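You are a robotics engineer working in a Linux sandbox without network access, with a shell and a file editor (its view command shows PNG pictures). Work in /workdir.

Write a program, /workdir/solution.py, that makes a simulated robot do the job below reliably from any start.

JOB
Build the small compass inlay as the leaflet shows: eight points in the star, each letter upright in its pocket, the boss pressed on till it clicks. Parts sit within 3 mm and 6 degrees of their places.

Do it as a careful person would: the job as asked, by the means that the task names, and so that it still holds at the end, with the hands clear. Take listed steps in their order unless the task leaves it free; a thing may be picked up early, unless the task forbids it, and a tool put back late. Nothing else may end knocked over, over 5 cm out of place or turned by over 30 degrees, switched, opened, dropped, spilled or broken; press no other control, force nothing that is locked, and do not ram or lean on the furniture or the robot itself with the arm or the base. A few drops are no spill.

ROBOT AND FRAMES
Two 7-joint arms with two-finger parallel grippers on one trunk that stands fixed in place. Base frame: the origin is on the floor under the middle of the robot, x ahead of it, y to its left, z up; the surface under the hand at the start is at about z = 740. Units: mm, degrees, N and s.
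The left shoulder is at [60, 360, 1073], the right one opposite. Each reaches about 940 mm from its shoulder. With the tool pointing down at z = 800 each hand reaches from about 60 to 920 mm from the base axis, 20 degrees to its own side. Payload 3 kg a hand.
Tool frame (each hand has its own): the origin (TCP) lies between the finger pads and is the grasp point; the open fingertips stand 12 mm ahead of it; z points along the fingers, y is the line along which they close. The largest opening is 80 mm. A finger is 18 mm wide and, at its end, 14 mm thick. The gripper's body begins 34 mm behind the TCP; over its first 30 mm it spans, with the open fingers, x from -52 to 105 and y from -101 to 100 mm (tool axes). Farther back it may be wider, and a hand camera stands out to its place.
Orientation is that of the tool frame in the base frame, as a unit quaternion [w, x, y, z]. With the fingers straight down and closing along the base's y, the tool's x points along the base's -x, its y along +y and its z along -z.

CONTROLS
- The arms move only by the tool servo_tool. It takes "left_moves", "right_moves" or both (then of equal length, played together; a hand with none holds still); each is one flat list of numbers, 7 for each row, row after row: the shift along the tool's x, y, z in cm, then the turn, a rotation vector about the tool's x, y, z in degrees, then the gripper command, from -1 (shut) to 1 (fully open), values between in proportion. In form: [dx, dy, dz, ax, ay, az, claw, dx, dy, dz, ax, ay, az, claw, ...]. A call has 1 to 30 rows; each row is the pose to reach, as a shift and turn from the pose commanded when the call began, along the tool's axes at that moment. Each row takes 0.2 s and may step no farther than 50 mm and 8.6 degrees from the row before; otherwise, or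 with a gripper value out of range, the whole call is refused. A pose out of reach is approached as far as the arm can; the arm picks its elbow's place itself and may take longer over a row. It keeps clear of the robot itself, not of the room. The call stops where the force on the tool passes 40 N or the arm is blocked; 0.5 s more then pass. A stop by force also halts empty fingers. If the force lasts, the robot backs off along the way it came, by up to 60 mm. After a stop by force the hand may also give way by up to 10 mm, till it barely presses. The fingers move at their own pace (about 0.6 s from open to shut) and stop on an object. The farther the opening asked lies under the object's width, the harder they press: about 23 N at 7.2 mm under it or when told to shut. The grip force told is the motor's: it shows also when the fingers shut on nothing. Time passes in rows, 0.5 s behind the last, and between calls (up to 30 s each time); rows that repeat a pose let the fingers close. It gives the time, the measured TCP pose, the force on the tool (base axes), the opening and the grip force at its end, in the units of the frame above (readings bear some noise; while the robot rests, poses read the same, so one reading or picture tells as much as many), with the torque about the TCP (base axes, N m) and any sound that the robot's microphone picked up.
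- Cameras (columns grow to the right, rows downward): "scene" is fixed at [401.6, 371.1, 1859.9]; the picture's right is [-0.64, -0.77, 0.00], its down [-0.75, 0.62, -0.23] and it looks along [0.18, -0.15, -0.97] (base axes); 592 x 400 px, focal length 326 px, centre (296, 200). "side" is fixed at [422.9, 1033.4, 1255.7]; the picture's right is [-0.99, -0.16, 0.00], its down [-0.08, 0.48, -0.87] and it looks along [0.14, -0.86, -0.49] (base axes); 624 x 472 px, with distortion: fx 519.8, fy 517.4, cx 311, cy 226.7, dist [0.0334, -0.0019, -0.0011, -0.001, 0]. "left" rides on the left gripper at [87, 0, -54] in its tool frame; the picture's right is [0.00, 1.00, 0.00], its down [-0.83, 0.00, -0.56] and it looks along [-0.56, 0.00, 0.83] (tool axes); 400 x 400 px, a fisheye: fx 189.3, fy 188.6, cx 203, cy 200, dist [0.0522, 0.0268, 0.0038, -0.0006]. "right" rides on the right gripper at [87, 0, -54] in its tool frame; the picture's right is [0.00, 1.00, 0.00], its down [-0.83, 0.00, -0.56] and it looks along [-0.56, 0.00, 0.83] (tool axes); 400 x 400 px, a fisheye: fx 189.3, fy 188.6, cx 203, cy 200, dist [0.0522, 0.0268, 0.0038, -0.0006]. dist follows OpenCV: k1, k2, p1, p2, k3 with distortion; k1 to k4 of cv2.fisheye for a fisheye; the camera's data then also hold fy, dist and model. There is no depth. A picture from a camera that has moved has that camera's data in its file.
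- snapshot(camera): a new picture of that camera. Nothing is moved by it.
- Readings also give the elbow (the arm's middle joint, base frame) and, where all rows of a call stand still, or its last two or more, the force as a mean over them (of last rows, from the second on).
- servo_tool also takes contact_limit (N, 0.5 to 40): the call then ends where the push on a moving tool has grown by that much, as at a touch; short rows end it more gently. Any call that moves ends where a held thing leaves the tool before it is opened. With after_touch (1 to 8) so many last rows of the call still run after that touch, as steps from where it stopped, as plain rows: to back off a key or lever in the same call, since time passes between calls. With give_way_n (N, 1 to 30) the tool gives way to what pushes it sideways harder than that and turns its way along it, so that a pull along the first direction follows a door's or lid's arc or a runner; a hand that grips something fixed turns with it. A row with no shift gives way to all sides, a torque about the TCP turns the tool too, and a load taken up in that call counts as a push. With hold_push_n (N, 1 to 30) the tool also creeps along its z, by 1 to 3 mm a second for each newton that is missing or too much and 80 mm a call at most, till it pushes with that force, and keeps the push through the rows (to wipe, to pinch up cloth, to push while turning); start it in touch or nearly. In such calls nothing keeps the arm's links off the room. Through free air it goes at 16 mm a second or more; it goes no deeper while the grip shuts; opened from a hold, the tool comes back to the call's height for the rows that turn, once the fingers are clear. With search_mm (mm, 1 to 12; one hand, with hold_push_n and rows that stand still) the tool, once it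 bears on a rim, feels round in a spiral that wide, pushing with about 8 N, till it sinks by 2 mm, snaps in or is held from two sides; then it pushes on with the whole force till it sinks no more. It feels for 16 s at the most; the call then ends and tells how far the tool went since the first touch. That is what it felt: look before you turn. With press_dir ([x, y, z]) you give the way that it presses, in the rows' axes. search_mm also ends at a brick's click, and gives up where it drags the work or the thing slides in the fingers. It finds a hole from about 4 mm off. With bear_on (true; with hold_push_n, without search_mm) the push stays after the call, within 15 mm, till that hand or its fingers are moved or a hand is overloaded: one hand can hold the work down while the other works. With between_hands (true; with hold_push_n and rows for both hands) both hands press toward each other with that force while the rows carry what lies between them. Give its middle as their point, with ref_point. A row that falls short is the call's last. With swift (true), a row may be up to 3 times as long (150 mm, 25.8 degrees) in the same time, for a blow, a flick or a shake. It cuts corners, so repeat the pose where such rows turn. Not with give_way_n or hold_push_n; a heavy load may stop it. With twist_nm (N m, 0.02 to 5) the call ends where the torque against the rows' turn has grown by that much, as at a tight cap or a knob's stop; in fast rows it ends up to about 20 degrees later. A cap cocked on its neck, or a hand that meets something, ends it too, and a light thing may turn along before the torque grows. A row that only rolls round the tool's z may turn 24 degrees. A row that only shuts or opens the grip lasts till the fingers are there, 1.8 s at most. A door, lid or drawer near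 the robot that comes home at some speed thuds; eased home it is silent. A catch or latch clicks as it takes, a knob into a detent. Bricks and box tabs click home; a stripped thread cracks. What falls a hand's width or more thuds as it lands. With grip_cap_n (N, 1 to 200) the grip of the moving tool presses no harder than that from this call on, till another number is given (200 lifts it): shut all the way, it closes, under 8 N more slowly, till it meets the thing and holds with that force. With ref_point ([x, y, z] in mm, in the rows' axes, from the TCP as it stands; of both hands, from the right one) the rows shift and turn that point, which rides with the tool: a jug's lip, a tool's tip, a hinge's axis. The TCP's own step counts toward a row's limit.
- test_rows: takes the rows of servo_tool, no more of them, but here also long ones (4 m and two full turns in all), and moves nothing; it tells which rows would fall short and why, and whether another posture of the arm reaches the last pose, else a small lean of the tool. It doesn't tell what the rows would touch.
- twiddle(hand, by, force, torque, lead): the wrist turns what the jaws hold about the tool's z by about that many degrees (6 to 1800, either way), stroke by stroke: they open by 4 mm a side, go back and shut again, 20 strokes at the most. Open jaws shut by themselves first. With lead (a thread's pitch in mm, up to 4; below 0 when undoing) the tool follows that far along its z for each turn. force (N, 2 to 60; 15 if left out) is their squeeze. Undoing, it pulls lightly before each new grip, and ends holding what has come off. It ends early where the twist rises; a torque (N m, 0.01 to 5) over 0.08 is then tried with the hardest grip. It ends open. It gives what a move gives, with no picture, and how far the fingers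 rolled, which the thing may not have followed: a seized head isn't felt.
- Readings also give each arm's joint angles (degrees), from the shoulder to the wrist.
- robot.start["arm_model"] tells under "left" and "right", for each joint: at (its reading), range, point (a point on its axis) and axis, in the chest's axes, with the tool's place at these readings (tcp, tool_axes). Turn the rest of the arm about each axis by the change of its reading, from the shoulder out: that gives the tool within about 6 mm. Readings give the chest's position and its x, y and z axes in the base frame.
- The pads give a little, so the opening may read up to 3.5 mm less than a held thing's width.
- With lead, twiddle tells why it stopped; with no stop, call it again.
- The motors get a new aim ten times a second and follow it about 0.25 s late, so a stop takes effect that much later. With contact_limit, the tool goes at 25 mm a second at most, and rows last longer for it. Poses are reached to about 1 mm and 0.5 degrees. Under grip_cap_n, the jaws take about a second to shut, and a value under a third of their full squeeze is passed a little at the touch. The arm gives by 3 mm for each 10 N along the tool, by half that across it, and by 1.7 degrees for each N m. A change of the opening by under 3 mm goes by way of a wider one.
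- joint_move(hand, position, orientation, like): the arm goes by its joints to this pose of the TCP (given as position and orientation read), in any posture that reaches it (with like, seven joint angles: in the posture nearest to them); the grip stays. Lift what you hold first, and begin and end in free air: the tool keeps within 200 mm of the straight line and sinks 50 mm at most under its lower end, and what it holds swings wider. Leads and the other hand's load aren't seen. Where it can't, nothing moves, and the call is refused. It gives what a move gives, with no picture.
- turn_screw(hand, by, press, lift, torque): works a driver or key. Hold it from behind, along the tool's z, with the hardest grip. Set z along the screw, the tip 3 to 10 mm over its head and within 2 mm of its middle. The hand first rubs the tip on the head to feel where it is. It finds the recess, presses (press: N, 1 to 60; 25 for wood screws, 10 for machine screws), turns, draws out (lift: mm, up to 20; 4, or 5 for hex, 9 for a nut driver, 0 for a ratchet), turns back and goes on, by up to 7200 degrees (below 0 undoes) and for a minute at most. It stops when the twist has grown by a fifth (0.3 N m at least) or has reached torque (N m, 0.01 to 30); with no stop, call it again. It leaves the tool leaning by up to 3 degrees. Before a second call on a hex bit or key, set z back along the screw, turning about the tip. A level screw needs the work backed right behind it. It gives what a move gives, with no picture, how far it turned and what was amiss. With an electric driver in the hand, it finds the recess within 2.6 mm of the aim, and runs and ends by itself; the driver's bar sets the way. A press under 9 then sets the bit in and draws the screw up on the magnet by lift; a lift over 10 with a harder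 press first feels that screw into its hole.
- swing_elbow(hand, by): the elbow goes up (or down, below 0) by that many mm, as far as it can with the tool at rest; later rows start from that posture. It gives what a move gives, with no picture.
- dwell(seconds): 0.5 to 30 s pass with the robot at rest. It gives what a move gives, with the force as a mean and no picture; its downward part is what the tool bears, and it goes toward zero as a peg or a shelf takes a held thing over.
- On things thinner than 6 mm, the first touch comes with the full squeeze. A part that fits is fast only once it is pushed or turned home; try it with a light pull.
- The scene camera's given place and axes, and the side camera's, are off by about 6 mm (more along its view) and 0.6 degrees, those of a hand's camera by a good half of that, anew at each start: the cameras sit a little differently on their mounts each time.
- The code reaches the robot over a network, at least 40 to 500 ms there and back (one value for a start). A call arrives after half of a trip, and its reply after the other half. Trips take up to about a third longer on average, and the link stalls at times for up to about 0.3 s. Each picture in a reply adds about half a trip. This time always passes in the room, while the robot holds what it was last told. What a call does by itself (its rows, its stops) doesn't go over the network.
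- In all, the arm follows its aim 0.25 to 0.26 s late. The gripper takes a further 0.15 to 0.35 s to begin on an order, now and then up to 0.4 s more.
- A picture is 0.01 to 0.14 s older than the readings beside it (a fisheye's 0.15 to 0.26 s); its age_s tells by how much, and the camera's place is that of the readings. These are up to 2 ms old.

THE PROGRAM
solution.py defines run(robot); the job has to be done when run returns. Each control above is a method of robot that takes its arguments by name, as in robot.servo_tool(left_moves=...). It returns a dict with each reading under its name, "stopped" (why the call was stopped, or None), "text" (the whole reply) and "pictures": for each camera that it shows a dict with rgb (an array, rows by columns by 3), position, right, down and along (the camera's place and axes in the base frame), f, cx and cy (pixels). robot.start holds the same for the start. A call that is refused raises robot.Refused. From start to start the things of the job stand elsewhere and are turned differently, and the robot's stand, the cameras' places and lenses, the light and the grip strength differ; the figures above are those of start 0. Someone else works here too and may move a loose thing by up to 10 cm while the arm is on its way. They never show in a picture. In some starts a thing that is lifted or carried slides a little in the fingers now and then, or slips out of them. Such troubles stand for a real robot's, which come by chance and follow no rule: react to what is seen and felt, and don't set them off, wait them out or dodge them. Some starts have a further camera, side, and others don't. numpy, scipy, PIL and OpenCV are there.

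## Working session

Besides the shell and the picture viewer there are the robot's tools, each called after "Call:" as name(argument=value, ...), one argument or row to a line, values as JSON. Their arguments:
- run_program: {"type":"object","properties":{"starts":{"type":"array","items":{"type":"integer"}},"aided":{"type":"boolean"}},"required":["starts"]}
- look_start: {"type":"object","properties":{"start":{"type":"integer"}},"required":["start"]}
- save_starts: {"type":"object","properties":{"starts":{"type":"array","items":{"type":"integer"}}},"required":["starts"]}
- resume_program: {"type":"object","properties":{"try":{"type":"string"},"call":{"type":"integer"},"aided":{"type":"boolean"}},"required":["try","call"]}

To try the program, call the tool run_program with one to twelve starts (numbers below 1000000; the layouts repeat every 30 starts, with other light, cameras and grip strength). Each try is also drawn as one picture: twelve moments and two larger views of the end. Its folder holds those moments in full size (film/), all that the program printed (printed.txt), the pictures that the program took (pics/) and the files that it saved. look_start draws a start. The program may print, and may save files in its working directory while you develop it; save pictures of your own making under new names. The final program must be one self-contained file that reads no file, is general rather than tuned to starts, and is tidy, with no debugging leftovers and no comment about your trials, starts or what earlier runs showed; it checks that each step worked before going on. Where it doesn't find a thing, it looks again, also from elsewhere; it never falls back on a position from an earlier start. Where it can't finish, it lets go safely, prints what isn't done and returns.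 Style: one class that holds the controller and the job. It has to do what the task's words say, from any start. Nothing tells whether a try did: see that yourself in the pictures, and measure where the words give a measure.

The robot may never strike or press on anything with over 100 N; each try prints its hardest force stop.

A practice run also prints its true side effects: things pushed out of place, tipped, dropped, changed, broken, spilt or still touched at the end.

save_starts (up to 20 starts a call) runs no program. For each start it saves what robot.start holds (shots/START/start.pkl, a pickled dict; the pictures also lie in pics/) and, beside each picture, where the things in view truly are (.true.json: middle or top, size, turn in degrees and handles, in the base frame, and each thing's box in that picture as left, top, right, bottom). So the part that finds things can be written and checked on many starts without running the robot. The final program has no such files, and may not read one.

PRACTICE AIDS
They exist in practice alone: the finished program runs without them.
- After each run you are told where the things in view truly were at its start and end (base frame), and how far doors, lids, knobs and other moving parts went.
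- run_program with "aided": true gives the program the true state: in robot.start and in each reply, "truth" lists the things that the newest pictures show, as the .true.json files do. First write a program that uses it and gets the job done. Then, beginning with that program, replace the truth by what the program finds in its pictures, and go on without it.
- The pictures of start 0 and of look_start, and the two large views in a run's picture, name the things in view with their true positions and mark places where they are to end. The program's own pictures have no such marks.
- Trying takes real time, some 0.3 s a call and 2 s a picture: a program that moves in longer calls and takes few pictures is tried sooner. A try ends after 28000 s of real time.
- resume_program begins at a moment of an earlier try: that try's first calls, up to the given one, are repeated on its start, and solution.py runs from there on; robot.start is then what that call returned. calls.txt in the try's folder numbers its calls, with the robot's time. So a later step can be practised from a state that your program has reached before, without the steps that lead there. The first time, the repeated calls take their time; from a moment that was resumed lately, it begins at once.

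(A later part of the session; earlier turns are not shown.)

Call:
run_program(
  starts=[123,124,127,130,131,136,139,141,142,144],
)

```text
start 123: the program ran to its end; ended at 1106 s after 467 calls; force stops 1, the hardest at 40 N; side effects: none; picture: runs/032_start123/film.png
truly, at the start (base frame, mm): routed inlay panel middle [726.0, 110.0, 762.0], turned -89.0 degrees; cream compass point middle [631.0, 353.0, 750.0], turned 13.0 degrees; cream compass point middle [773.0, -259.0, 750.0], turned -14.0 degrees; cream compass point middle [648.0, -152.0, 750.0], turned -19.0 degrees; cream compass point middle [942.0, 380.0, 750.0], turned -75.0 degrees; orange compass point middle [757.0, -159.0, 750.0], turned -85.0 degrees; orange compass point middle [724.0, 416.0, 750.0], turned -94.0 degrees; orange compass point middle [608.0, -282.0, 750.0], turned 10.0 degrees; orange compass point middle [522.0, 450.0, 750.0], turned 1.0 degrees; north letter tile middle [858.0, -154.0, 750.0], turned -123.0 degrees; east letter tile middle [656.0, 482.0, 750.0], turned -101.0 degrees; south letter tile middle [834.0, 506.0, 750.0], turned -108.0 degrees; west letter tile middle [545.0, -138.0, 750.0], turned 80.0 degrees; brass center boss middle [926.0, -231.0, 750.0], turned 178.0 degrees
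truly, at the end (base frame, mm): routed inlay panel middle [725.0, 109.0, 762.0], turned -88.0 degrees; cream compass point middle [710.0, 166.0, 765.0], turned 2.0 degrees; cream compass point middle [713.0, 53.0, 765.0], turned -179.0 degrees; cream compass point middle [654.0, 108.0, 765.0], turned 92.0 degrees; cream compass point middle [768.0, 111.0, 765.0], turned -88.0 degrees; orange compass point middle [672.0, 68.0, 765.0], turned 136.0 degrees; orange compass point middle [751.0, 151.0, 765.0], turned -43.0 degrees; orange compass point middle [754.0, 69.0, 765.0], turned -133.0 degrees; orange compass point middle [669.0, 149.0, 765.0], turned 46.0 degrees; north letter tile middle [841.0, 113.0, 765.0], turned -88.0 degrees; east letter tile middle [715.0, -21.0, 765.0], turned -88.0 degrees; south letter tile middle [581.0, 106.0, 765.0], turned -88.0 degrees; west letter tile middle [708.0, 239.0, 765.0], turned -88.0 degrees; brass center boss middle [711.0, 109.0, 785.0], turned -92.0 degrees; sample box left lid wing middle [528.0, -692.0, 741.0], turned to 0.0 degrees (shut 90.0, open 0.0); sample box lid flap middle [653.0, -594.0, 741.0], turned to 0.0 degrees (shut 90.0, open 0.0)
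truly, parts that move: sample box left lid wing turns from 90 (shut) to 0 (open) degrees: 0 at the start, 0 to 0 on the way, 0 at the end; sample box lid flap turns from 90 (shut) to 0 (open) degrees: 0 at the start, 0 to 0 on the way, 0 at the end; sample box lid turns from 90 (shut) to 0 (open) degrees: 0 at the start, 0 to 0 on the way, 0 at the end
The compass is built.

start 124: the program ran to its end; ended at 1242 s after 566 calls; force stops 2, the hardest at 40 N; side effects: none; picture: runs/032_start124/film.png
truly, at the start (base frame, mm): routed inlay panel middle [727.0, 178.0, 762.0], turned -87.0 degrees; cream compass point middle [582.0, 414.0, 750.0], turned -119.0 degrees; cream compass point middle [770.0, -308.0, 750.0], turned -24.0 degrees; cream compass point middle [797.0, -98.0, 750.0], turned -175.0 degrees; cream compass point middle [493.0, 546.0, 750.0], turned 59.0 degrees; orange compass point middle [890.0, -52.0, 750.0], turned -4.0 degrees; orange compass point middle [712.0, 424.0, 750.0], turned 12.0 degrees; orange compass point middle [527.0, -96.0, 750.0], turned -119.0 degrees; orange compass point middle [827.0, 421.0, 750.0], turned -85.0 degrees; north letter tile middle [690.0, -143.0, 750.0], turned -71.0 degrees; east letter tile middle [777.0, 539.0, 750.0], turned -58.0 degrees; south letter tile middle [683.0, 589.0, 750.0], turned 86.0 degrees; west letter tile middle [639.0, -196.0, 750.0], turned 179.0 degrees; brass center boss middle [784.0, -211.0, 750.0], turned 76.0 degrees; sample box lid flap middle [653.0, -494.0, 741.0], turned to 0.0 degrees (shut 90.0, open 0.0)
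truly, at the end (base frame, mm): routed inlay panel middle [725.0, 178.0, 762.0], turned -88.0 degrees; cream compass point middle [655.0, 175.0, 765.0], turned 91.0 degrees; cream compass point middle [769.0, 179.0, 765.0], turned -88.0 degrees; cream compass point middle [714.0, 120.0, 765.0], turned -179.0 degrees; cream compass point middle [710.0, 234.0, 765.0], turned 2.0 degrees; orange compass point middle [669.0, 216.0, 765.0], turned 47.0 degrees; orange compass point middle [751.0, 219.0, 765.0], turned -43.0 degrees; orange compass point middle [673.0, 135.0, 765.0], turned 136.0 degrees; orange compass point middle [754.0, 138.0, 765.0], turned -133.0 degrees; north letter tile middle [841.0, 183.0, 765.0], turned -88.0 degrees; east letter tile middle [716.0, 47.0, 765.0], turned -88.0 degrees; south letter tile middle [581.0, 171.0, 765.0], turned 92.0 degrees; west letter tile middle [707.0, 307.0, 765.0], turned -88.0 degrees; brass center boss middle [711.0, 177.0, 785.0], turned 168.0 degrees; sample box left lid wing middle [528.0, -592.0, 741.0], turned to 0.0 degrees (shut 90.0, open 0.0); sample box left back ear middle [518.0, -701.0, 741.0], turned to 0.0 degrees (shut 90.0, open 0.0)
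truly, parts that move: sample box lid flap turns from 90 (shut) to 0 (open) degrees: 0 at the start, 0 to 0 on the way, 0 at the end; sample box left lid wing turns from 90 (shut) to 0 (open) degrees: 0 at the start, 0 to 0 on the way, 0 at the end; sample box left back ear turns from 90 (shut) to 0 (open) degrees: 0 at the start, 0 to 0 on the way, 0 at the end; sample box right lid wing turns from 90 (shut) to 0 (open) degrees: 0 at the start, 0 to 0 on the way, 0 at the end; sample box lid turns from 90 (shut) to 0 (open) degrees: 0 at the start, 0 to 0 on the way, 0 at the end
Looking again: the cream part left the fingers.
Looking again: the cream part left the fingers.
Looking again: the cream part is not where it was seen.
Looking again: the orange part left the fingers.
The compass is built.

start 127: the program ran to its end; ended at 985 s after 493 calls; force stops 0; side effects: none; picture: runs/032_start127/film.png
truly, at the start (base frame, mm): routed inlay panel middle [747.0, 135.0, 762.0], turned -90.0 degrees; cream compass point middle [653.0, 412.0, 750.0], turned 32.0 degrees; cream compass point middle [918.0, -202.0, 750.0], turned 173.0 degrees; cream compass point middle [725.0, -180.0, 750.0], turned 69.0 degrees; cream compass point middle [841.0, 581.0, 750.0], turned -138.0 degrees; orange compass point middle [821.0, -302.0, 750.0], turned -46.0 degrees; orange compass point middle [551.0, 471.0, 750.0], turned -165.0 degrees; orange compass point middle [514.0, -212.0, 750.0], turned -133.0 degrees; orange compass point middle [837.0, 360.0, 750.0], turned -66.0 degrees; north letter tile middle [821.0, -181.0, 750.0], turned -128.0 degrees; east letter tile middle [601.0, 575.0, 750.0], turned -121.0 degrees; south letter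 tile middle [668.0, 564.0, 750.0], turned -153.0 degrees; west letter tile middle [759.0, -98.0, 750.0], turned -111.0 degrees; brass center boss middle [650.0, -101.0, 750.0], turned 13.0 degrees; sample box lid flap middle [653.0, -544.0, 741.0], turned to 0.0 degrees (shut 90.0, open 0.0)
truly, at the end (base frame, mm): routed inlay panel middle [747.0, 135.0, 762.0], turned -90.0 degrees; cream compass point middle [733.0, 193.0, 765.0], turned 0.0 degrees; cream compass point middle [732.0, 79.0, 765.0], turned -179.0 degrees; cream compass point middle [674.0, 135.0, 765.0], turned 90.0 degrees; cream compass point middle [789.0, 135.0, 765.0], turned -90.0 degrees; orange compass point middle [691.0, 176.0, 765.0], turned 45.0 degrees; orange compass point middle [773.0, 95.0, 765.0], turned -135.0 degrees; orange compass point middle [692.0, 94.0, 765.0], turned 136.0 degrees; orange compass point middle [774.0, 176.0, 765.0], turned -45.0 degrees; north letter tile middle [863.0, 136.0, 765.0], turned -90.0 degrees; east letter tile middle [733.0, 6.0, 765.0], turned -90.0 degrees; south letter tile middle [602.0, 135.0, 765.0], turned -90.0 degrees; west letter tile middle [732.0, 266.0, 765.0], turned -90.0 degrees; brass center boss middle [733.0, 135.0, 785.0], turned -81.0 degrees; sample box left lid wing middle [528.0, -642.0, 741.0], turned to 0.0 degrees (shut 90.0, open 0.0); sample box lid flap middle [653.0, -544.0, 741.0], turned to 0.0 degrees (shut 90.0, open 0.0)
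truly, parts that move: sample box lid flap turns from 90 (shut) to 0 (open) degrees: 0 at the start, 0 to 0 on the way, 0 at the end; sample box left lid wing turns from 90 (shut) to 0 (open) degrees: 0 at the start, 0 to 0 on the way, 0 at the end; sample box right lid wing turns from 90 (shut) to 0 (open) degrees: 0 at the start, 0 to 0 on the way, 0 at the end
The compass is built.

start 130: the program ran to its end; ended at 1046 s after 463 calls; force stops 0; side effects: none; picture: runs/032_start130/film.png
truly, at the start (base frame, mm): routed inlay panel middle [693.0, 84.0, 762.0], turned -86.0 degrees; cream compass point middle [412.0, 325.0, 750.0], turned 135.0 degrees; cream compass point middle [746.0, -150.0, 750.0], turned 86.0 degrees; cream compass point middle [588.0, -145.0, 750.0], turned -96.0 degrees; cream compass point middle [776.0, 311.0, 750.0], turned 66.0 degrees; orange compass point middle [519.0, -380.0, 750.0], turned -91.0 degrees; orange compass point middle [614.0, 354.0, 750.0], turned 141.0 degrees; orange compass point middle [463.0, -277.0, 750.0], turned 37.0 degrees; orange compass point middle [892.0, 381.0, 750.0], turned -165.0 degrees; north letter tile middle [710.0, -407.0, 750.0], turned -33.0 degrees; east letter tile middle [675.0, 441.0, 750.0], turned -31.0 degrees; south letter tile middle [448.0, 447.0, 750.0], turned 10.0 degrees; west letter tile middle [912.0, -278.0, 750.0], turned -84.0 degrees; brass center boss middle [620.0, -266.0, 750.0], turned 157.0 degrees
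truly, at the end (base frame, mm): routed inlay panel middle [692.0, 84.0, 762.0], turned -86.0 degrees; cream compass point middle [621.0, 79.0, 765.0], turned 94.0 degrees; cream compass point middle [737.0, 87.0, 765.0], turned -86.0 degrees; cream compass point middle [683.0, 25.0, 765.0], turned -176.0 degrees; cream compass point middle [674.0, 140.0, 765.0], turned 4.0 degrees; orange compass point middle [721.0, 46.0, 765.0], turned -131.0 degrees; orange compass point middle [634.0, 120.0, 765.0], turned 48.0 degrees; orange compass point middle [641.0, 39.0, 765.0], turned 140.0 degrees; orange compass point middle [716.0, 125.0, 765.0], turned -41.0 degrees; north letter tile middle [808.0, 93.0, 765.0], turned 95.0 degrees; east letter tile middle [688.0, -47.0, 765.0], turned -86.0 degrees; south letter tile middle [548.0, 73.0, 765.0], turned -86.0 degrees; west letter tile middle [669.0, 213.0, 765.0], turned -86.0 degrees; brass center boss middle [678.0, 83.0, 785.0], turned 55.0 degrees; sample box left lid wing middle [478.0, -692.0, 741.0], turned to 0.0 degrees (shut 90.0, open 0.0); sample box lid flap middle [603.0, -594.0, 741.0], turned to 0.0 degrees (shut 90.0, open 0.0)
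truly, parts that move: sample box left lid wing turns from 90 (shut) to 0 (open) degrees: 0 at the start, 0 to 0 on the way, 0 at the end; sample box lid flap turns from 90 (shut) to 0 (open) degrees: 0 at the start, 0 to 0 on the way, 0 at the end; sample box right lid wing turns from 90 (shut) to 0 (open) degrees: 0 at the start, 0 to 0 on the way, 0 at the end; sample box lid turns from 90 (shut) to 0 (open) degrees: 0 at the start, 0 to 0 on the way, 0 at the end
Looking again: the cream part left the fingers.
Looking again: the N part is not where it was seen.
The compass is built.

start 131: the program ran to its end; ended at 1023 s after 489 calls; force stops 0; side effects: none; picture: runs/032_start131/film.png
truly, at the start (base frame, mm): routed inlay panel middle [747.0, 35.0, 762.0], turned -90.0 degrees; cream compass point middle [712.0, 257.0, 750.0], turned -80.0 degrees; cream compass point middle [884.0, -224.0, 750.0], turned 141.0 degrees; cream compass point middle [699.0, -363.0, 750.0], turned -13.0 degrees; cream compass point middle [710.0, 514.0, 750.0], turned 109.0 degrees; orange compass point middle [698.0, -246.0, 750.0], turned 1.0 degrees; orange compass point middle [523.0, 351.0, 750.0], turned 87.0 degrees; orange compass point middle [514.0, -120.0, 750.0], turned 170.0 degrees; orange compass point middle [879.0, 254.0, 750.0], turned 116.0 degrees; north letter tile middle [636.0, -167.0, 750.0], turned 128.0 degrees; east letter tile middle [800.0, 333.0, 750.0], turned 44.0 degrees; south letter tile middle [493.0, 159.0, 750.0], turned 149.0 degrees; west letter tile middle [773.0, -237.0, 750.0], turned 23.0 degrees; brass center boss middle [505.0, -218.0, 750.0], turned 33.0 degrees
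truly, at the end (base frame, mm): routed inlay panel middle [746.0, 35.0, 762.0], turned -90.0 degrees; cream compass point middle [733.0, 93.0, 765.0], turned 0.0 degrees; cream compass point middle [790.0, 36.0, 765.0], turned -90.0 degrees; cream compass point middle [733.0, -22.0, 765.0], turned 180.0 degrees; cream compass point middle [675.0, 36.0, 765.0], turned 90.0 degrees; orange compass point middle [774.0, -5.0, 765.0], turned -135.0 degrees; orange compass point middle [691.0, 76.0, 765.0], turned 45.0 degrees; orange compass point middle [691.0, -6.0, 765.0], turned 135.0 degrees; orange compass point middle [773.0, 76.0, 765.0], turned -45.0 degrees; north letter tile middle [863.0, 35.0, 765.0], turned 90.0 degrees; east letter tile middle [732.0, -94.0, 765.0], turned -90.0 degrees; south letter tile middle [602.0, 36.0, 765.0], turned -90.0 degrees; west letter tile middle [732.0, 165.0, 765.0], turned -91.0 degrees; brass center boss middle [732.0, 35.0, 785.0], turned -67.0 degrees; black clamp knob middle [653.0, 585.0, 751.0], turned 90.0 degrees; sample box left lid wing middle [528.0, -742.0, 741.0], turned to 0.0 degrees (shut 90.0, open 0.0)
truly, parts that move: sample box left lid wing turns from 90 (shut) to 0 (open) degrees: 0 at the start, 0 to 0 on the way, 0 at the end; sample box lid flap turns from 90 (shut) to 0 (open) degrees: 0 at the start, 0 to 0 on the way, 0 at the end; sample box lid turns from 90 (shut) to 0 (open) degrees: 0 at the start, 0 to 0 on the way, 0 at the end
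The compass is built.

start 136: the program ran to its end; ended at 1225 s after 491 calls; force stops 0; side effects: none; picture: runs/032_start136/film.png
truly, at the start (base frame, mm): routed inlay panel middle [747.0, 70.0, 762.0], turned -89.0 degrees; cream compass point middle [510.0, 229.0, 750.0], turned -35.0 degrees; cream compass point middle [758.0, -286.0, 750.0], turned 90.0 degrees; cream compass point middle [705.0, -142.0, 750.0], turned -88.0 degrees; cream compass point middle [850.0, 415.0, 750.0], turned -158.0 degrees; orange compass point middle [917.0, -373.0, 750.0], turned -55.0 degrees; orange compass point middle [714.0, 468.0, 750.0], turned 48.0 degrees; orange compass point middle [511.0, -247.0, 750.0], turned 128.0 degrees; orange compass point middle [744.0, 346.0, 750.0], turned 144.0 degrees; north letter tile middle [741.0, -381.0, 750.0], turned -19.0 degrees; east letter tile middle [517.0, 363.0, 750.0], turned -136.0 degrees; south letter tile middle [614.0, 378.0, 750.0], turned -120.0 degrees; west letter tile middle [607.0, -227.0, 750.0], turned 172.0 degrees; brass center boss middle [808.0, -194.0, 750.0], turned 100.0 degrees; black clamp knob middle [653.0, 635.0, 751.0], turned 90.0 degrees; white stain well middle [733.0, 640.0, 758.0], turned -90.0 degrees
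truly, at the end (base frame, mm): routed inlay panel middle [746.0, 70.0, 762.0], turned -89.0 degrees; cream compass point middle [676.0, 69.0, 765.0], turned 91.0 degrees; cream compass point middle [731.0, 126.0, 765.0], turned 0.0 degrees; cream compass point middle [732.0, 14.0, 765.0], turned -178.0 degrees; cream compass point middle [790.0, 71.0, 765.0], turned -90.0 degrees; orange compass point middle [773.0, 30.0, 765.0], turned -134.0 degrees; orange compass point middle [690.0, 111.0, 765.0], turned 45.0 degrees; orange compass point middle [692.0, 28.0, 765.0], turned 137.0 degrees; orange compass point middle [771.0, 111.0, 765.0], turned -45.0 degrees; north letter tile middle [862.0, 72.0, 765.0], turned -89.0 degrees; east letter tile middle [734.0, -60.0, 765.0], turned -89.0 degrees; south letter tile middle [602.0, 69.0, 765.0], turned 91.0 degrees; west letter tile middle [730.0, 200.0, 765.0], turned -89.0 degrees; brass center boss middle [732.0, 70.0, 785.0], turned 14.0 degrees; sample box left lid wing middle [528.0, -692.0, 741.0], turned to 0.0 degrees (shut 90.0, open 0.0); sample box lid flap middle [653.0, -594.0, 741.0], turned to 0.0 degrees (shut 90.0, open 0.0)
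truly, parts that move: sample box lid flap turns from 90 (shut) to 0 (open) degrees: 0 at the start, 0 to 0 on the way, 0 at the end; sample box left lid wing turns from 90 (shut) to 0 (open) degrees: 0 at the start, 0 to 0 on the way, 0 at the end; sample box right lid wing turns from 90 (shut) to 0 (open) degrees: 0 at the start, 0 to 0 on the way, 0 at the end
The compass is built.

start 139: the program ran to its end; ended at 869 s after 405 calls; force stops 0; side effects: none; picture: runs/032_start139/film.png
truly, at the start (base frame, mm): routed inlay panel middle [601.0, 42.0, 762.0], turned -3.0 degrees; cream compass point middle [707.0, 295.0, 750.0], turned -25.0 degrees; cream compass point middle [875.0, -229.0, 750.0], turned 108.0 degrees; cream compass point middle [542.0, -202.0, 750.0], turned -80.0 degrees; cream compass point middle [565.0, 400.0, 750.0], turned 9.0 degrees; orange compass point middle [661.0, -274.0, 750.0], turned -132.0 degrees; orange compass point middle [491.0, 292.0, 750.0], turned 3.0 degrees; orange compass point middle [641.0, -433.0, 750.0], turned 130.0 degrees; orange compass point middle [776.0, 485.0, 750.0], turned -82.0 degrees; north letter tile middle [772.0, -275.0, 750.0], turned -14.0 degrees; east letter tile middle [838.0, 342.0, 750.0], turned 148.0 degrees; south letter tile middle [687.0, 444.0, 750.0], turned -153.0 degrees; west letter tile middle [915.0, -328.0, 750.0], turned 49.0 degrees; brass center boss middle [686.0, -183.0, 750.0], turned -2.0 degrees; sample box lid flap middle [603.0, -644.0, 741.0], turned to 0.0 degrees (shut 90.0, open 0.0)
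truly, at the end (base frame, mm): routed inlay panel middle [600.0, 41.0, 762.0], turned -3.0 degrees; cream compass point middle [602.0, 85.0, 765.0], turned -3.0 degrees; cream compass point middle [658.0, 25.0, 765.0], turned -93.0 degrees; cream compass point middle [597.0, -29.0, 765.0], turned 177.0 degrees; cream compass point middle [542.0, 30.0, 765.0], turned 87.0 degrees; orange compass point middle [639.0, -16.0, 765.0], turned -137.0 degrees; orange compass point middle [560.0, 71.0, 765.0], turned 43.0 degrees; orange compass point middle [557.0, -12.0, 765.0], turned 132.0 degrees; orange compass point middle [641.0, 66.0, 765.0], turned -48.0 degrees; north letter tile middle [606.0, 158.0, 765.0], turned -3.0 degrees; east letter tile middle [730.0, 21.0, 765.0], turned -3.0 degrees; south letter tile middle [593.0, -103.0, 765.0], turned 177.0 degrees; west letter tile middle [469.0, 34.0, 765.0], turned -3.0 degrees; brass center boss middle [600.0, 27.0, 785.0], turned -6.0 degrees; black clamp knob middle [603.0, 585.0, 751.0], turned 90.0 degrees; sample box lid flap middle [603.0, -644.0, 741.0], turned to 0.0 degrees (shut 90.0, open 0.0)
truly, parts that move: sample box lid flap turns from 90 (shut) to 0 (open) degrees: 0 at the start, 0 to 0 on the way, 0 at the end; sample box left lid wing turns from 90 (shut) to 0 (open) degrees: 0 at the start, 0 to 0 on the way, 0 at the end; sample box lid turns from 90 (shut) to 0 (open) degrees: 0 at the start, 0 to 0 on the way, 0 at the end
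Looking again: the hand met something on its way down.
Looking again: the fingers missed the orange part.
The compass is built.

start 141: the program ran to its end; ended at 1062 s after 485 calls; force stops 0; side effects: none; picture: runs/032_start141/film.png
truly, at the start (base frame, mm): routed inlay panel middle [733.0, 39.0, 762.0], turned -92.0 degrees; cream compass point middle [645.0, 277.0, 750.0], turned 169.0 degrees; cream compass point middle [787.0, -260.0, 750.0], turned 87.0 degrees; cream compass point middle [472.0, -181.0, 750.0], turned 157.0 degrees; cream compass point middle [761.0, 268.0, 750.0], turned 83.0 degrees; orange compass point middle [661.0, -194.0, 750.0], turned -74.0 degrees; orange compass point middle [533.0, 384.0, 750.0], turned -163.0 degrees; orange compass point middle [902.0, -284.0, 750.0], turned 150.0 degrees; orange compass point middle [912.0, 323.0, 750.0], turned 24.0 degrees; north letter tile middle [469.0, -314.0, 750.0], turned 81.0 degrees; east letter tile middle [714.0, 446.0, 750.0], turned -174.0 degrees; south letter tile middle [839.0, 397.0, 750.0], turned -163.0 degrees; west letter tile middle [838.0, -429.0, 750.0], turned -42.0 degrees; brass center boss middle [742.0, -381.0, 750.0], turned 70.0 degrees
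truly, at the end (base frame, mm): routed inlay panel middle [732.0, 39.0, 762.0], turned -92.0 degrees; cream compass point middle [721.0, 97.0, 765.0], turned -2.0 degrees; cream compass point middle [716.0, -17.0, 765.0], turned 178.0 degrees; cream compass point middle [661.0, 43.0, 765.0], turned 88.0 degrees; cream compass point middle [777.0, 38.0, 765.0], turned -92.0 degrees; orange compass point middle [679.0, 83.0, 765.0], turned 43.0 degrees; orange compass point middle [760.0, 78.0, 765.0], turned -47.0 degrees; orange compass point middle [757.0, -2.0, 765.0], turned -137.0 degrees; orange compass point middle [675.0, 0.0, 765.0], turned 133.0 degrees; north letter tile middle [848.0, 35.0, 765.0], turned 88.0 degrees; east letter tile middle [713.0, -90.0, 765.0], turned -92.0 degrees; south letter tile middle [588.0, 45.0, 765.0], turned 87.0 degrees; west letter tile middle [723.0, 170.0, 765.0], turned -92.0 degrees; brass center boss middle [718.0, 40.0, 785.0], turned -17.0 degrees; black clamp knob middle [653.0, 585.0, 751.0], turned 90.0 degrees; sample box left lid wing middle [527.0, -742.0, 741.0], turned to 0.0 degrees (shut 90.0, open 0.0)
truly, parts that move: sample box left lid wing turns from 90 (shut) to 0 (open) degrees: 0 at the start, 0 to 0 on the way, 0 at the end; sample box lid flap turns from 90 (shut) to 0 (open) degrees: 0 at the start, 0 to 0 on the way, 0 at the end; sample box right lid wing turns from 90 (shut) to 0 (open) degrees: 0 at the start, 0 to 0 on the way, 0 at the end
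Looking again: the cream part is not where it was seen.
The compass is built.

start 142: the program ran to its end; ended at 919 s after 444 calls; force stops 0; side effects: none; picture: runs/032_start142/film.png
truly, at the start (base frame, mm): routed inlay panel middle [679.0, 164.0, 762.0], turned -92.0 degrees; cream compass point middle [910.0, 481.0, 750.0], turned 12.0 degrees; cream compass point middle [795.0, -190.0, 750.0], turned -109.0 degrees; cream compass point middle [532.0, -258.0, 750.0], turned 140.0 degrees; cream compass point middle [466.0, 386.0, 750.0], turned 57.0 degrees; orange compass point middle [725.0, -86.0, 750.0], turned 85.0 degrees; orange compass point middle [651.0, 399.0, 750.0], turned 105.0 degrees; orange compass point middle [578.0, -62.0, 750.0], turned 122.0 degrees; orange compass point middle [606.0, 523.0, 750.0], turned 19.0 degrees; north letter tile middle [635.0, -233.0, 750.0], turned -101.0 degrees; east letter tile middle [838.0, 477.0, 750.0], turned 73.0 degrees; south letter tile middle [671.0, 611.0, 750.0], turned 68.0 degrees; west letter tile middle [882.0, -73.0, 750.0], turned 113.0 degrees; brass center boss middle [821.0, -103.0, 750.0], turned 97.0 degrees; sample box lid flap middle [653.0, -544.0, 741.0], turned to 0.0 degrees (shut 90.0, open 0.0)
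truly, at the end (base frame, mm): routed inlay panel middle [679.0, 163.0, 762.0], turned -92.0 degrees; cream compass point middle [666.0, 220.0, 765.0], turned -1.0 degrees; cream compass point middle [663.0, 107.0, 765.0], turned 179.0 degrees; cream compass point middle [723.0, 162.0, 765.0], turned -91.0 degrees; cream compass point middle [608.0, 165.0, 765.0], turned 87.0 degrees; orange compass point middle [705.0, 122.0, 765.0], turned -137.0 degrees; orange compass point middle [625.0, 205.0, 765.0], turned 43.0 degrees; orange compass point middle [622.0, 124.0, 765.0], turned 134.0 degrees; orange compass point middle [707.0, 203.0, 765.0], turned -47.0 degrees; north letter tile middle [795.0, 159.0, 765.0], turned -92.0 degrees; east letter tile middle [661.0, 34.0, 765.0], turned -92.0 degrees; south letter tile middle [535.0, 167.0, 765.0], turned 88.0 degrees; west letter tile middle [669.0, 294.0, 765.0], turned -92.0 degrees; brass center boss middle [665.0, 164.0, 785.0], turned 89.0 degrees; sample box left lid wing middle [528.0, -642.0, 741.0], turned to 0.0 degrees (shut 90.0, open 0.0); sample box lid flap middle [653.0, -544.0, 741.0], turned to 0.0 degrees (shut 90.0, open 0.0)
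truly, parts that move: sample box lid flap turns from 90 (shut) to 0 (open) degrees: 0 at the start, 0 to 0 on the way, 0 at the end; sample box left lid wing turns from 90 (shut) to 0 (open) degrees: 0 at the start, 0 to 0 on the way, 0 at the end
Looking again: the cream part is not where it was seen.
The compass is built.

start 144: the program ran to its end; ended at 954 s after 469 calls; force stops 0; side effects: none; picture: runs/032_start144/film.png
truly, at the start (base frame, mm): routed inlay panel middle [687.0, 44.0, 762.0], turned -90.0 degrees; cream compass point middle [779.0, 275.0, 750.0], turned -96.0 degrees; cream compass point middle [873.0, -292.0, 750.0], turned 98.0 degrees; cream compass point middle [662.0, -185.0, 750.0], turned -2.0 degrees; cream compass point middle [932.0, 300.0, 750.0], turned -117.0 degrees; orange compass point middle [768.0, -199.0, 750.0], turned -86.0 degrees; orange compass point middle [775.0, 367.0, 750.0], turned -67.0 degrees; orange compass point middle [796.0, -401.0, 750.0], turned -170.0 degrees; orange compass point middle [537.0, 332.0, 750.0], turned -31.0 degrees; north letter tile middle [545.0, -257.0, 750.0], turned 12.0 degrees; east letter tile middle [640.0, 368.0, 750.0], turned -95.0 degrees; south letter tile middle [691.0, 492.0, 750.0], turned -152.0 degrees; west letter tile middle [590.0, -324.0, 750.0], turned 54.0 degrees; brass center boss middle [656.0, -317.0, 750.0], turned 137.0 degrees; black clamp knob middle [653.0, 585.0, 751.0], turned 90.0 degrees; white stain well middle [733.0, 590.0, 758.0], turned -90.0 degrees
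truly, at the end (base frame, mm): routed inlay panel middle [687.0, 44.0, 762.0], turned -90.0 degrees; cream compass point middle [673.0, 101.0, 765.0], turned 0.0 degrees; cream compass point middle [674.0, -12.0, 765.0], turned 180.0 degrees; cream compass point middle [615.0, 44.0, 765.0], turned 90.0 degrees; cream compass point middle [730.0, 44.0, 765.0], turned -90.0 degrees; orange compass point middle [714.0, 4.0, 765.0], turned -135.0 degrees; orange compass point middle [714.0, 85.0, 765.0], turned -45.0 degrees; orange compass point middle [631.0, 2.0, 765.0], turned 135.0 degrees; orange compass point middle [631.0, 85.0, 765.0], turned 45.0 degrees; north letter tile middle [803.0, 45.0, 765.0], turned 90.0 degrees; east letter tile middle [673.0, -86.0, 765.0], turned -90.0 degrees; south letter tile middle [543.0, 44.0, 765.0], turned 90.0 degrees; west letter tile middle [672.0, 173.0, 765.0], turned -90.0 degrees; brass center boss middle [673.0, 44.0, 785.0], turned 48.0 degrees; black clamp knob middle [653.0, 585.0, 751.0], turned 90.0 degrees; sample box left lid wing middle [528.0, -742.0, 741.0], turned to 0.0 degrees (shut 90.0, open 0.0)
truly, parts that move: sample box left lid wing turns from 90 (shut) to 0 (open) degrees: 0 at the start, 0 to 0 on the way, 0 at the end; sample box lid flap turns from 90 (shut) to 0 (open) degrees: 0 at the start, 0 to 0 on the way, 0 at the end; sample box right lid wing turns from 90 (shut) to 0 (open) degrees: 0 at the start, 0 to 0 on the way, 0 at the end
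Looking again: the cream part left the fingers.
Looking again: the N part left the fingers.
The compass is built.
```

```bash
cd /workdir; ls; ls runs | tail -15; wc -l solution.py; md5sum solution.py; ls runs/032_start124
```

```text
R.pkl
an.py
ba1.py
base.py
build.py
cal.pkl
cs.py
dev.py
devlog.py
ev.sh
ex1.py
ex10.py
ex11.py
ex11a.py
ex11b.py
ex12.py
ex2.py
ex3.py
ex4.py
ex5.py
ex6.py
ex7.py
ex8.py
ex9.py
exbase.py
mont.py
nn.sh
o1.txt
o2.txt
ov.py
pics
rp.py
runs
sheet.py
shots
solution.py
src
src_bak1
src_bak2
src_bak3
src_old
st103.pkl
st184.pkl
start0
sub.py
t1.py
t10.py
t11.py
t12.py
t13.py
t14.py
t15.py
t16.py
t17.py
t18.py
t19.py
t2.py
t20.py
t21.py
t22.py
t23.py
t24.py
t25.py
t26.py
t27.py
t28.py
t29.py
t3.py
t30.py
t31.py
t32.py
t33.py
t34.py
t35.py
t36.py
t37.py
t38.py
t39.py
t4.py
t40.py
t41.py
t42.py
t43.py
t44.py
t45.py
t5.py
t6.py
t7.py
t8.py
t9.py
tidy.py
truth.py
v
vis.py
028_start63
028_start65
029_start59
030_start57
031_start57
032_start123
032_start124
032_start127
032_start130
032_start131
032_start136
032_start139
032_start141
032_start142
032_start144
1477 solution.py
6720b4e99c68c390f6903bf9d967d28c  solution.py
calls.txt
film
film.png
pics
printed.txt
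solution.py
```

View /workdir/runs/032_start124/film.png

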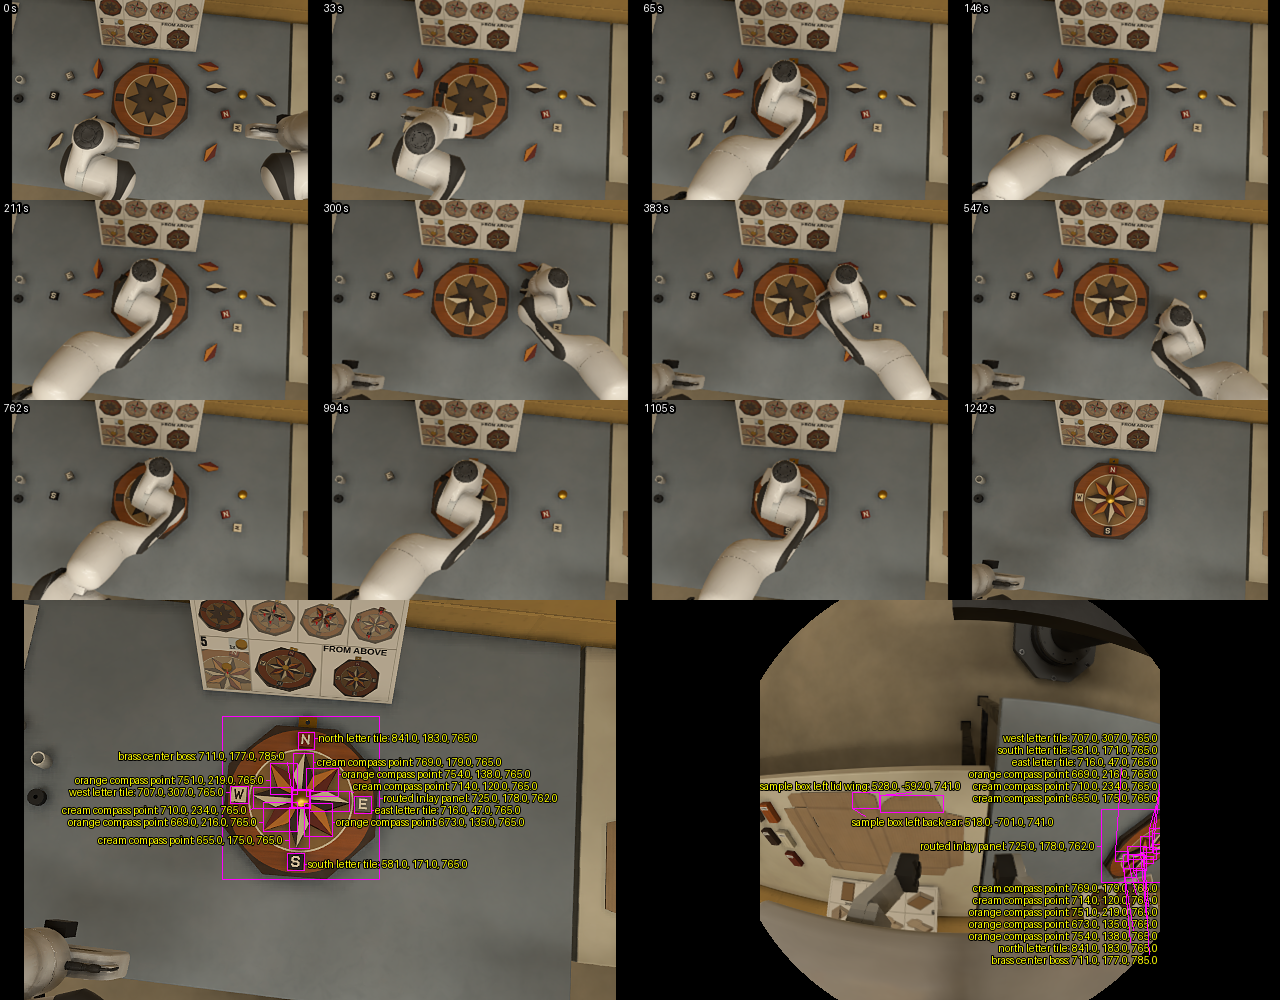

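```bash
cd /workdir; for d in runs/032_*; do md5sum $d/solution.py; done; cat runs/032_start124/printed.txt | head -80; cat ev.sh; ls runs/032_start124/film
```

```text
6720b4e99c68c390f6903bf9d967d28c  runs/032_start123/solution.py
6720b4e99c68c390f6903bf9d967d28c  runs/032_start124/solution.py
6720b4e99c68c390f6903bf9d967d28c  runs/032_start127/solution.py
6720b4e99c68c390f6903bf9d967d28c  runs/032_start130/solution.py
6720b4e99c68c390f6903bf9d967d28c  runs/032_start131/solution.py
6720b4e99c68c390f6903bf9d967d28c  runs/032_start136/solution.py
6720b4e99c68c390f6903bf9d967d28c  runs/032_start139/solution.py
6720b4e99c68c390f6903bf9d967d28c  runs/032_start141/solution.py
6720b4e99c68c390f6903bf9d967d28c  runs/032_start142/solution.py
6720b4e99c68c390f6903bf9d967d28c  runs/032_start144/solution.py
Looking again: the cream part left the fingers.
Looking again: the cream part left the fingers.
Looking again: the cream part is not where it was seen.
Looking again: the orange part left the fingers.
The compass is built.
#!/bin/bash
grep -E "dropped|CASE|lump|!!|TOPPLE|TURN|SET|DRAG|stock|AMISS|NONE|SHORT|PARK|REFUSED" $1/notes.txt | grep -v "stock  lacking" | sed -e 's/Looking again: //; s/ lacking \[\]//; s/  */ /g; s/^\[[0-9]* [0-9]*s /[/' | cut -c1-${2:-110}
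00_0s.png
01_33s.png
02_65s.png
03_146s.png
04_211s.png
05_300s.png
06_383s.png
07_547s.png
08_762s.png
09_994s.png
10_1105s.png
11_1242s.png
```

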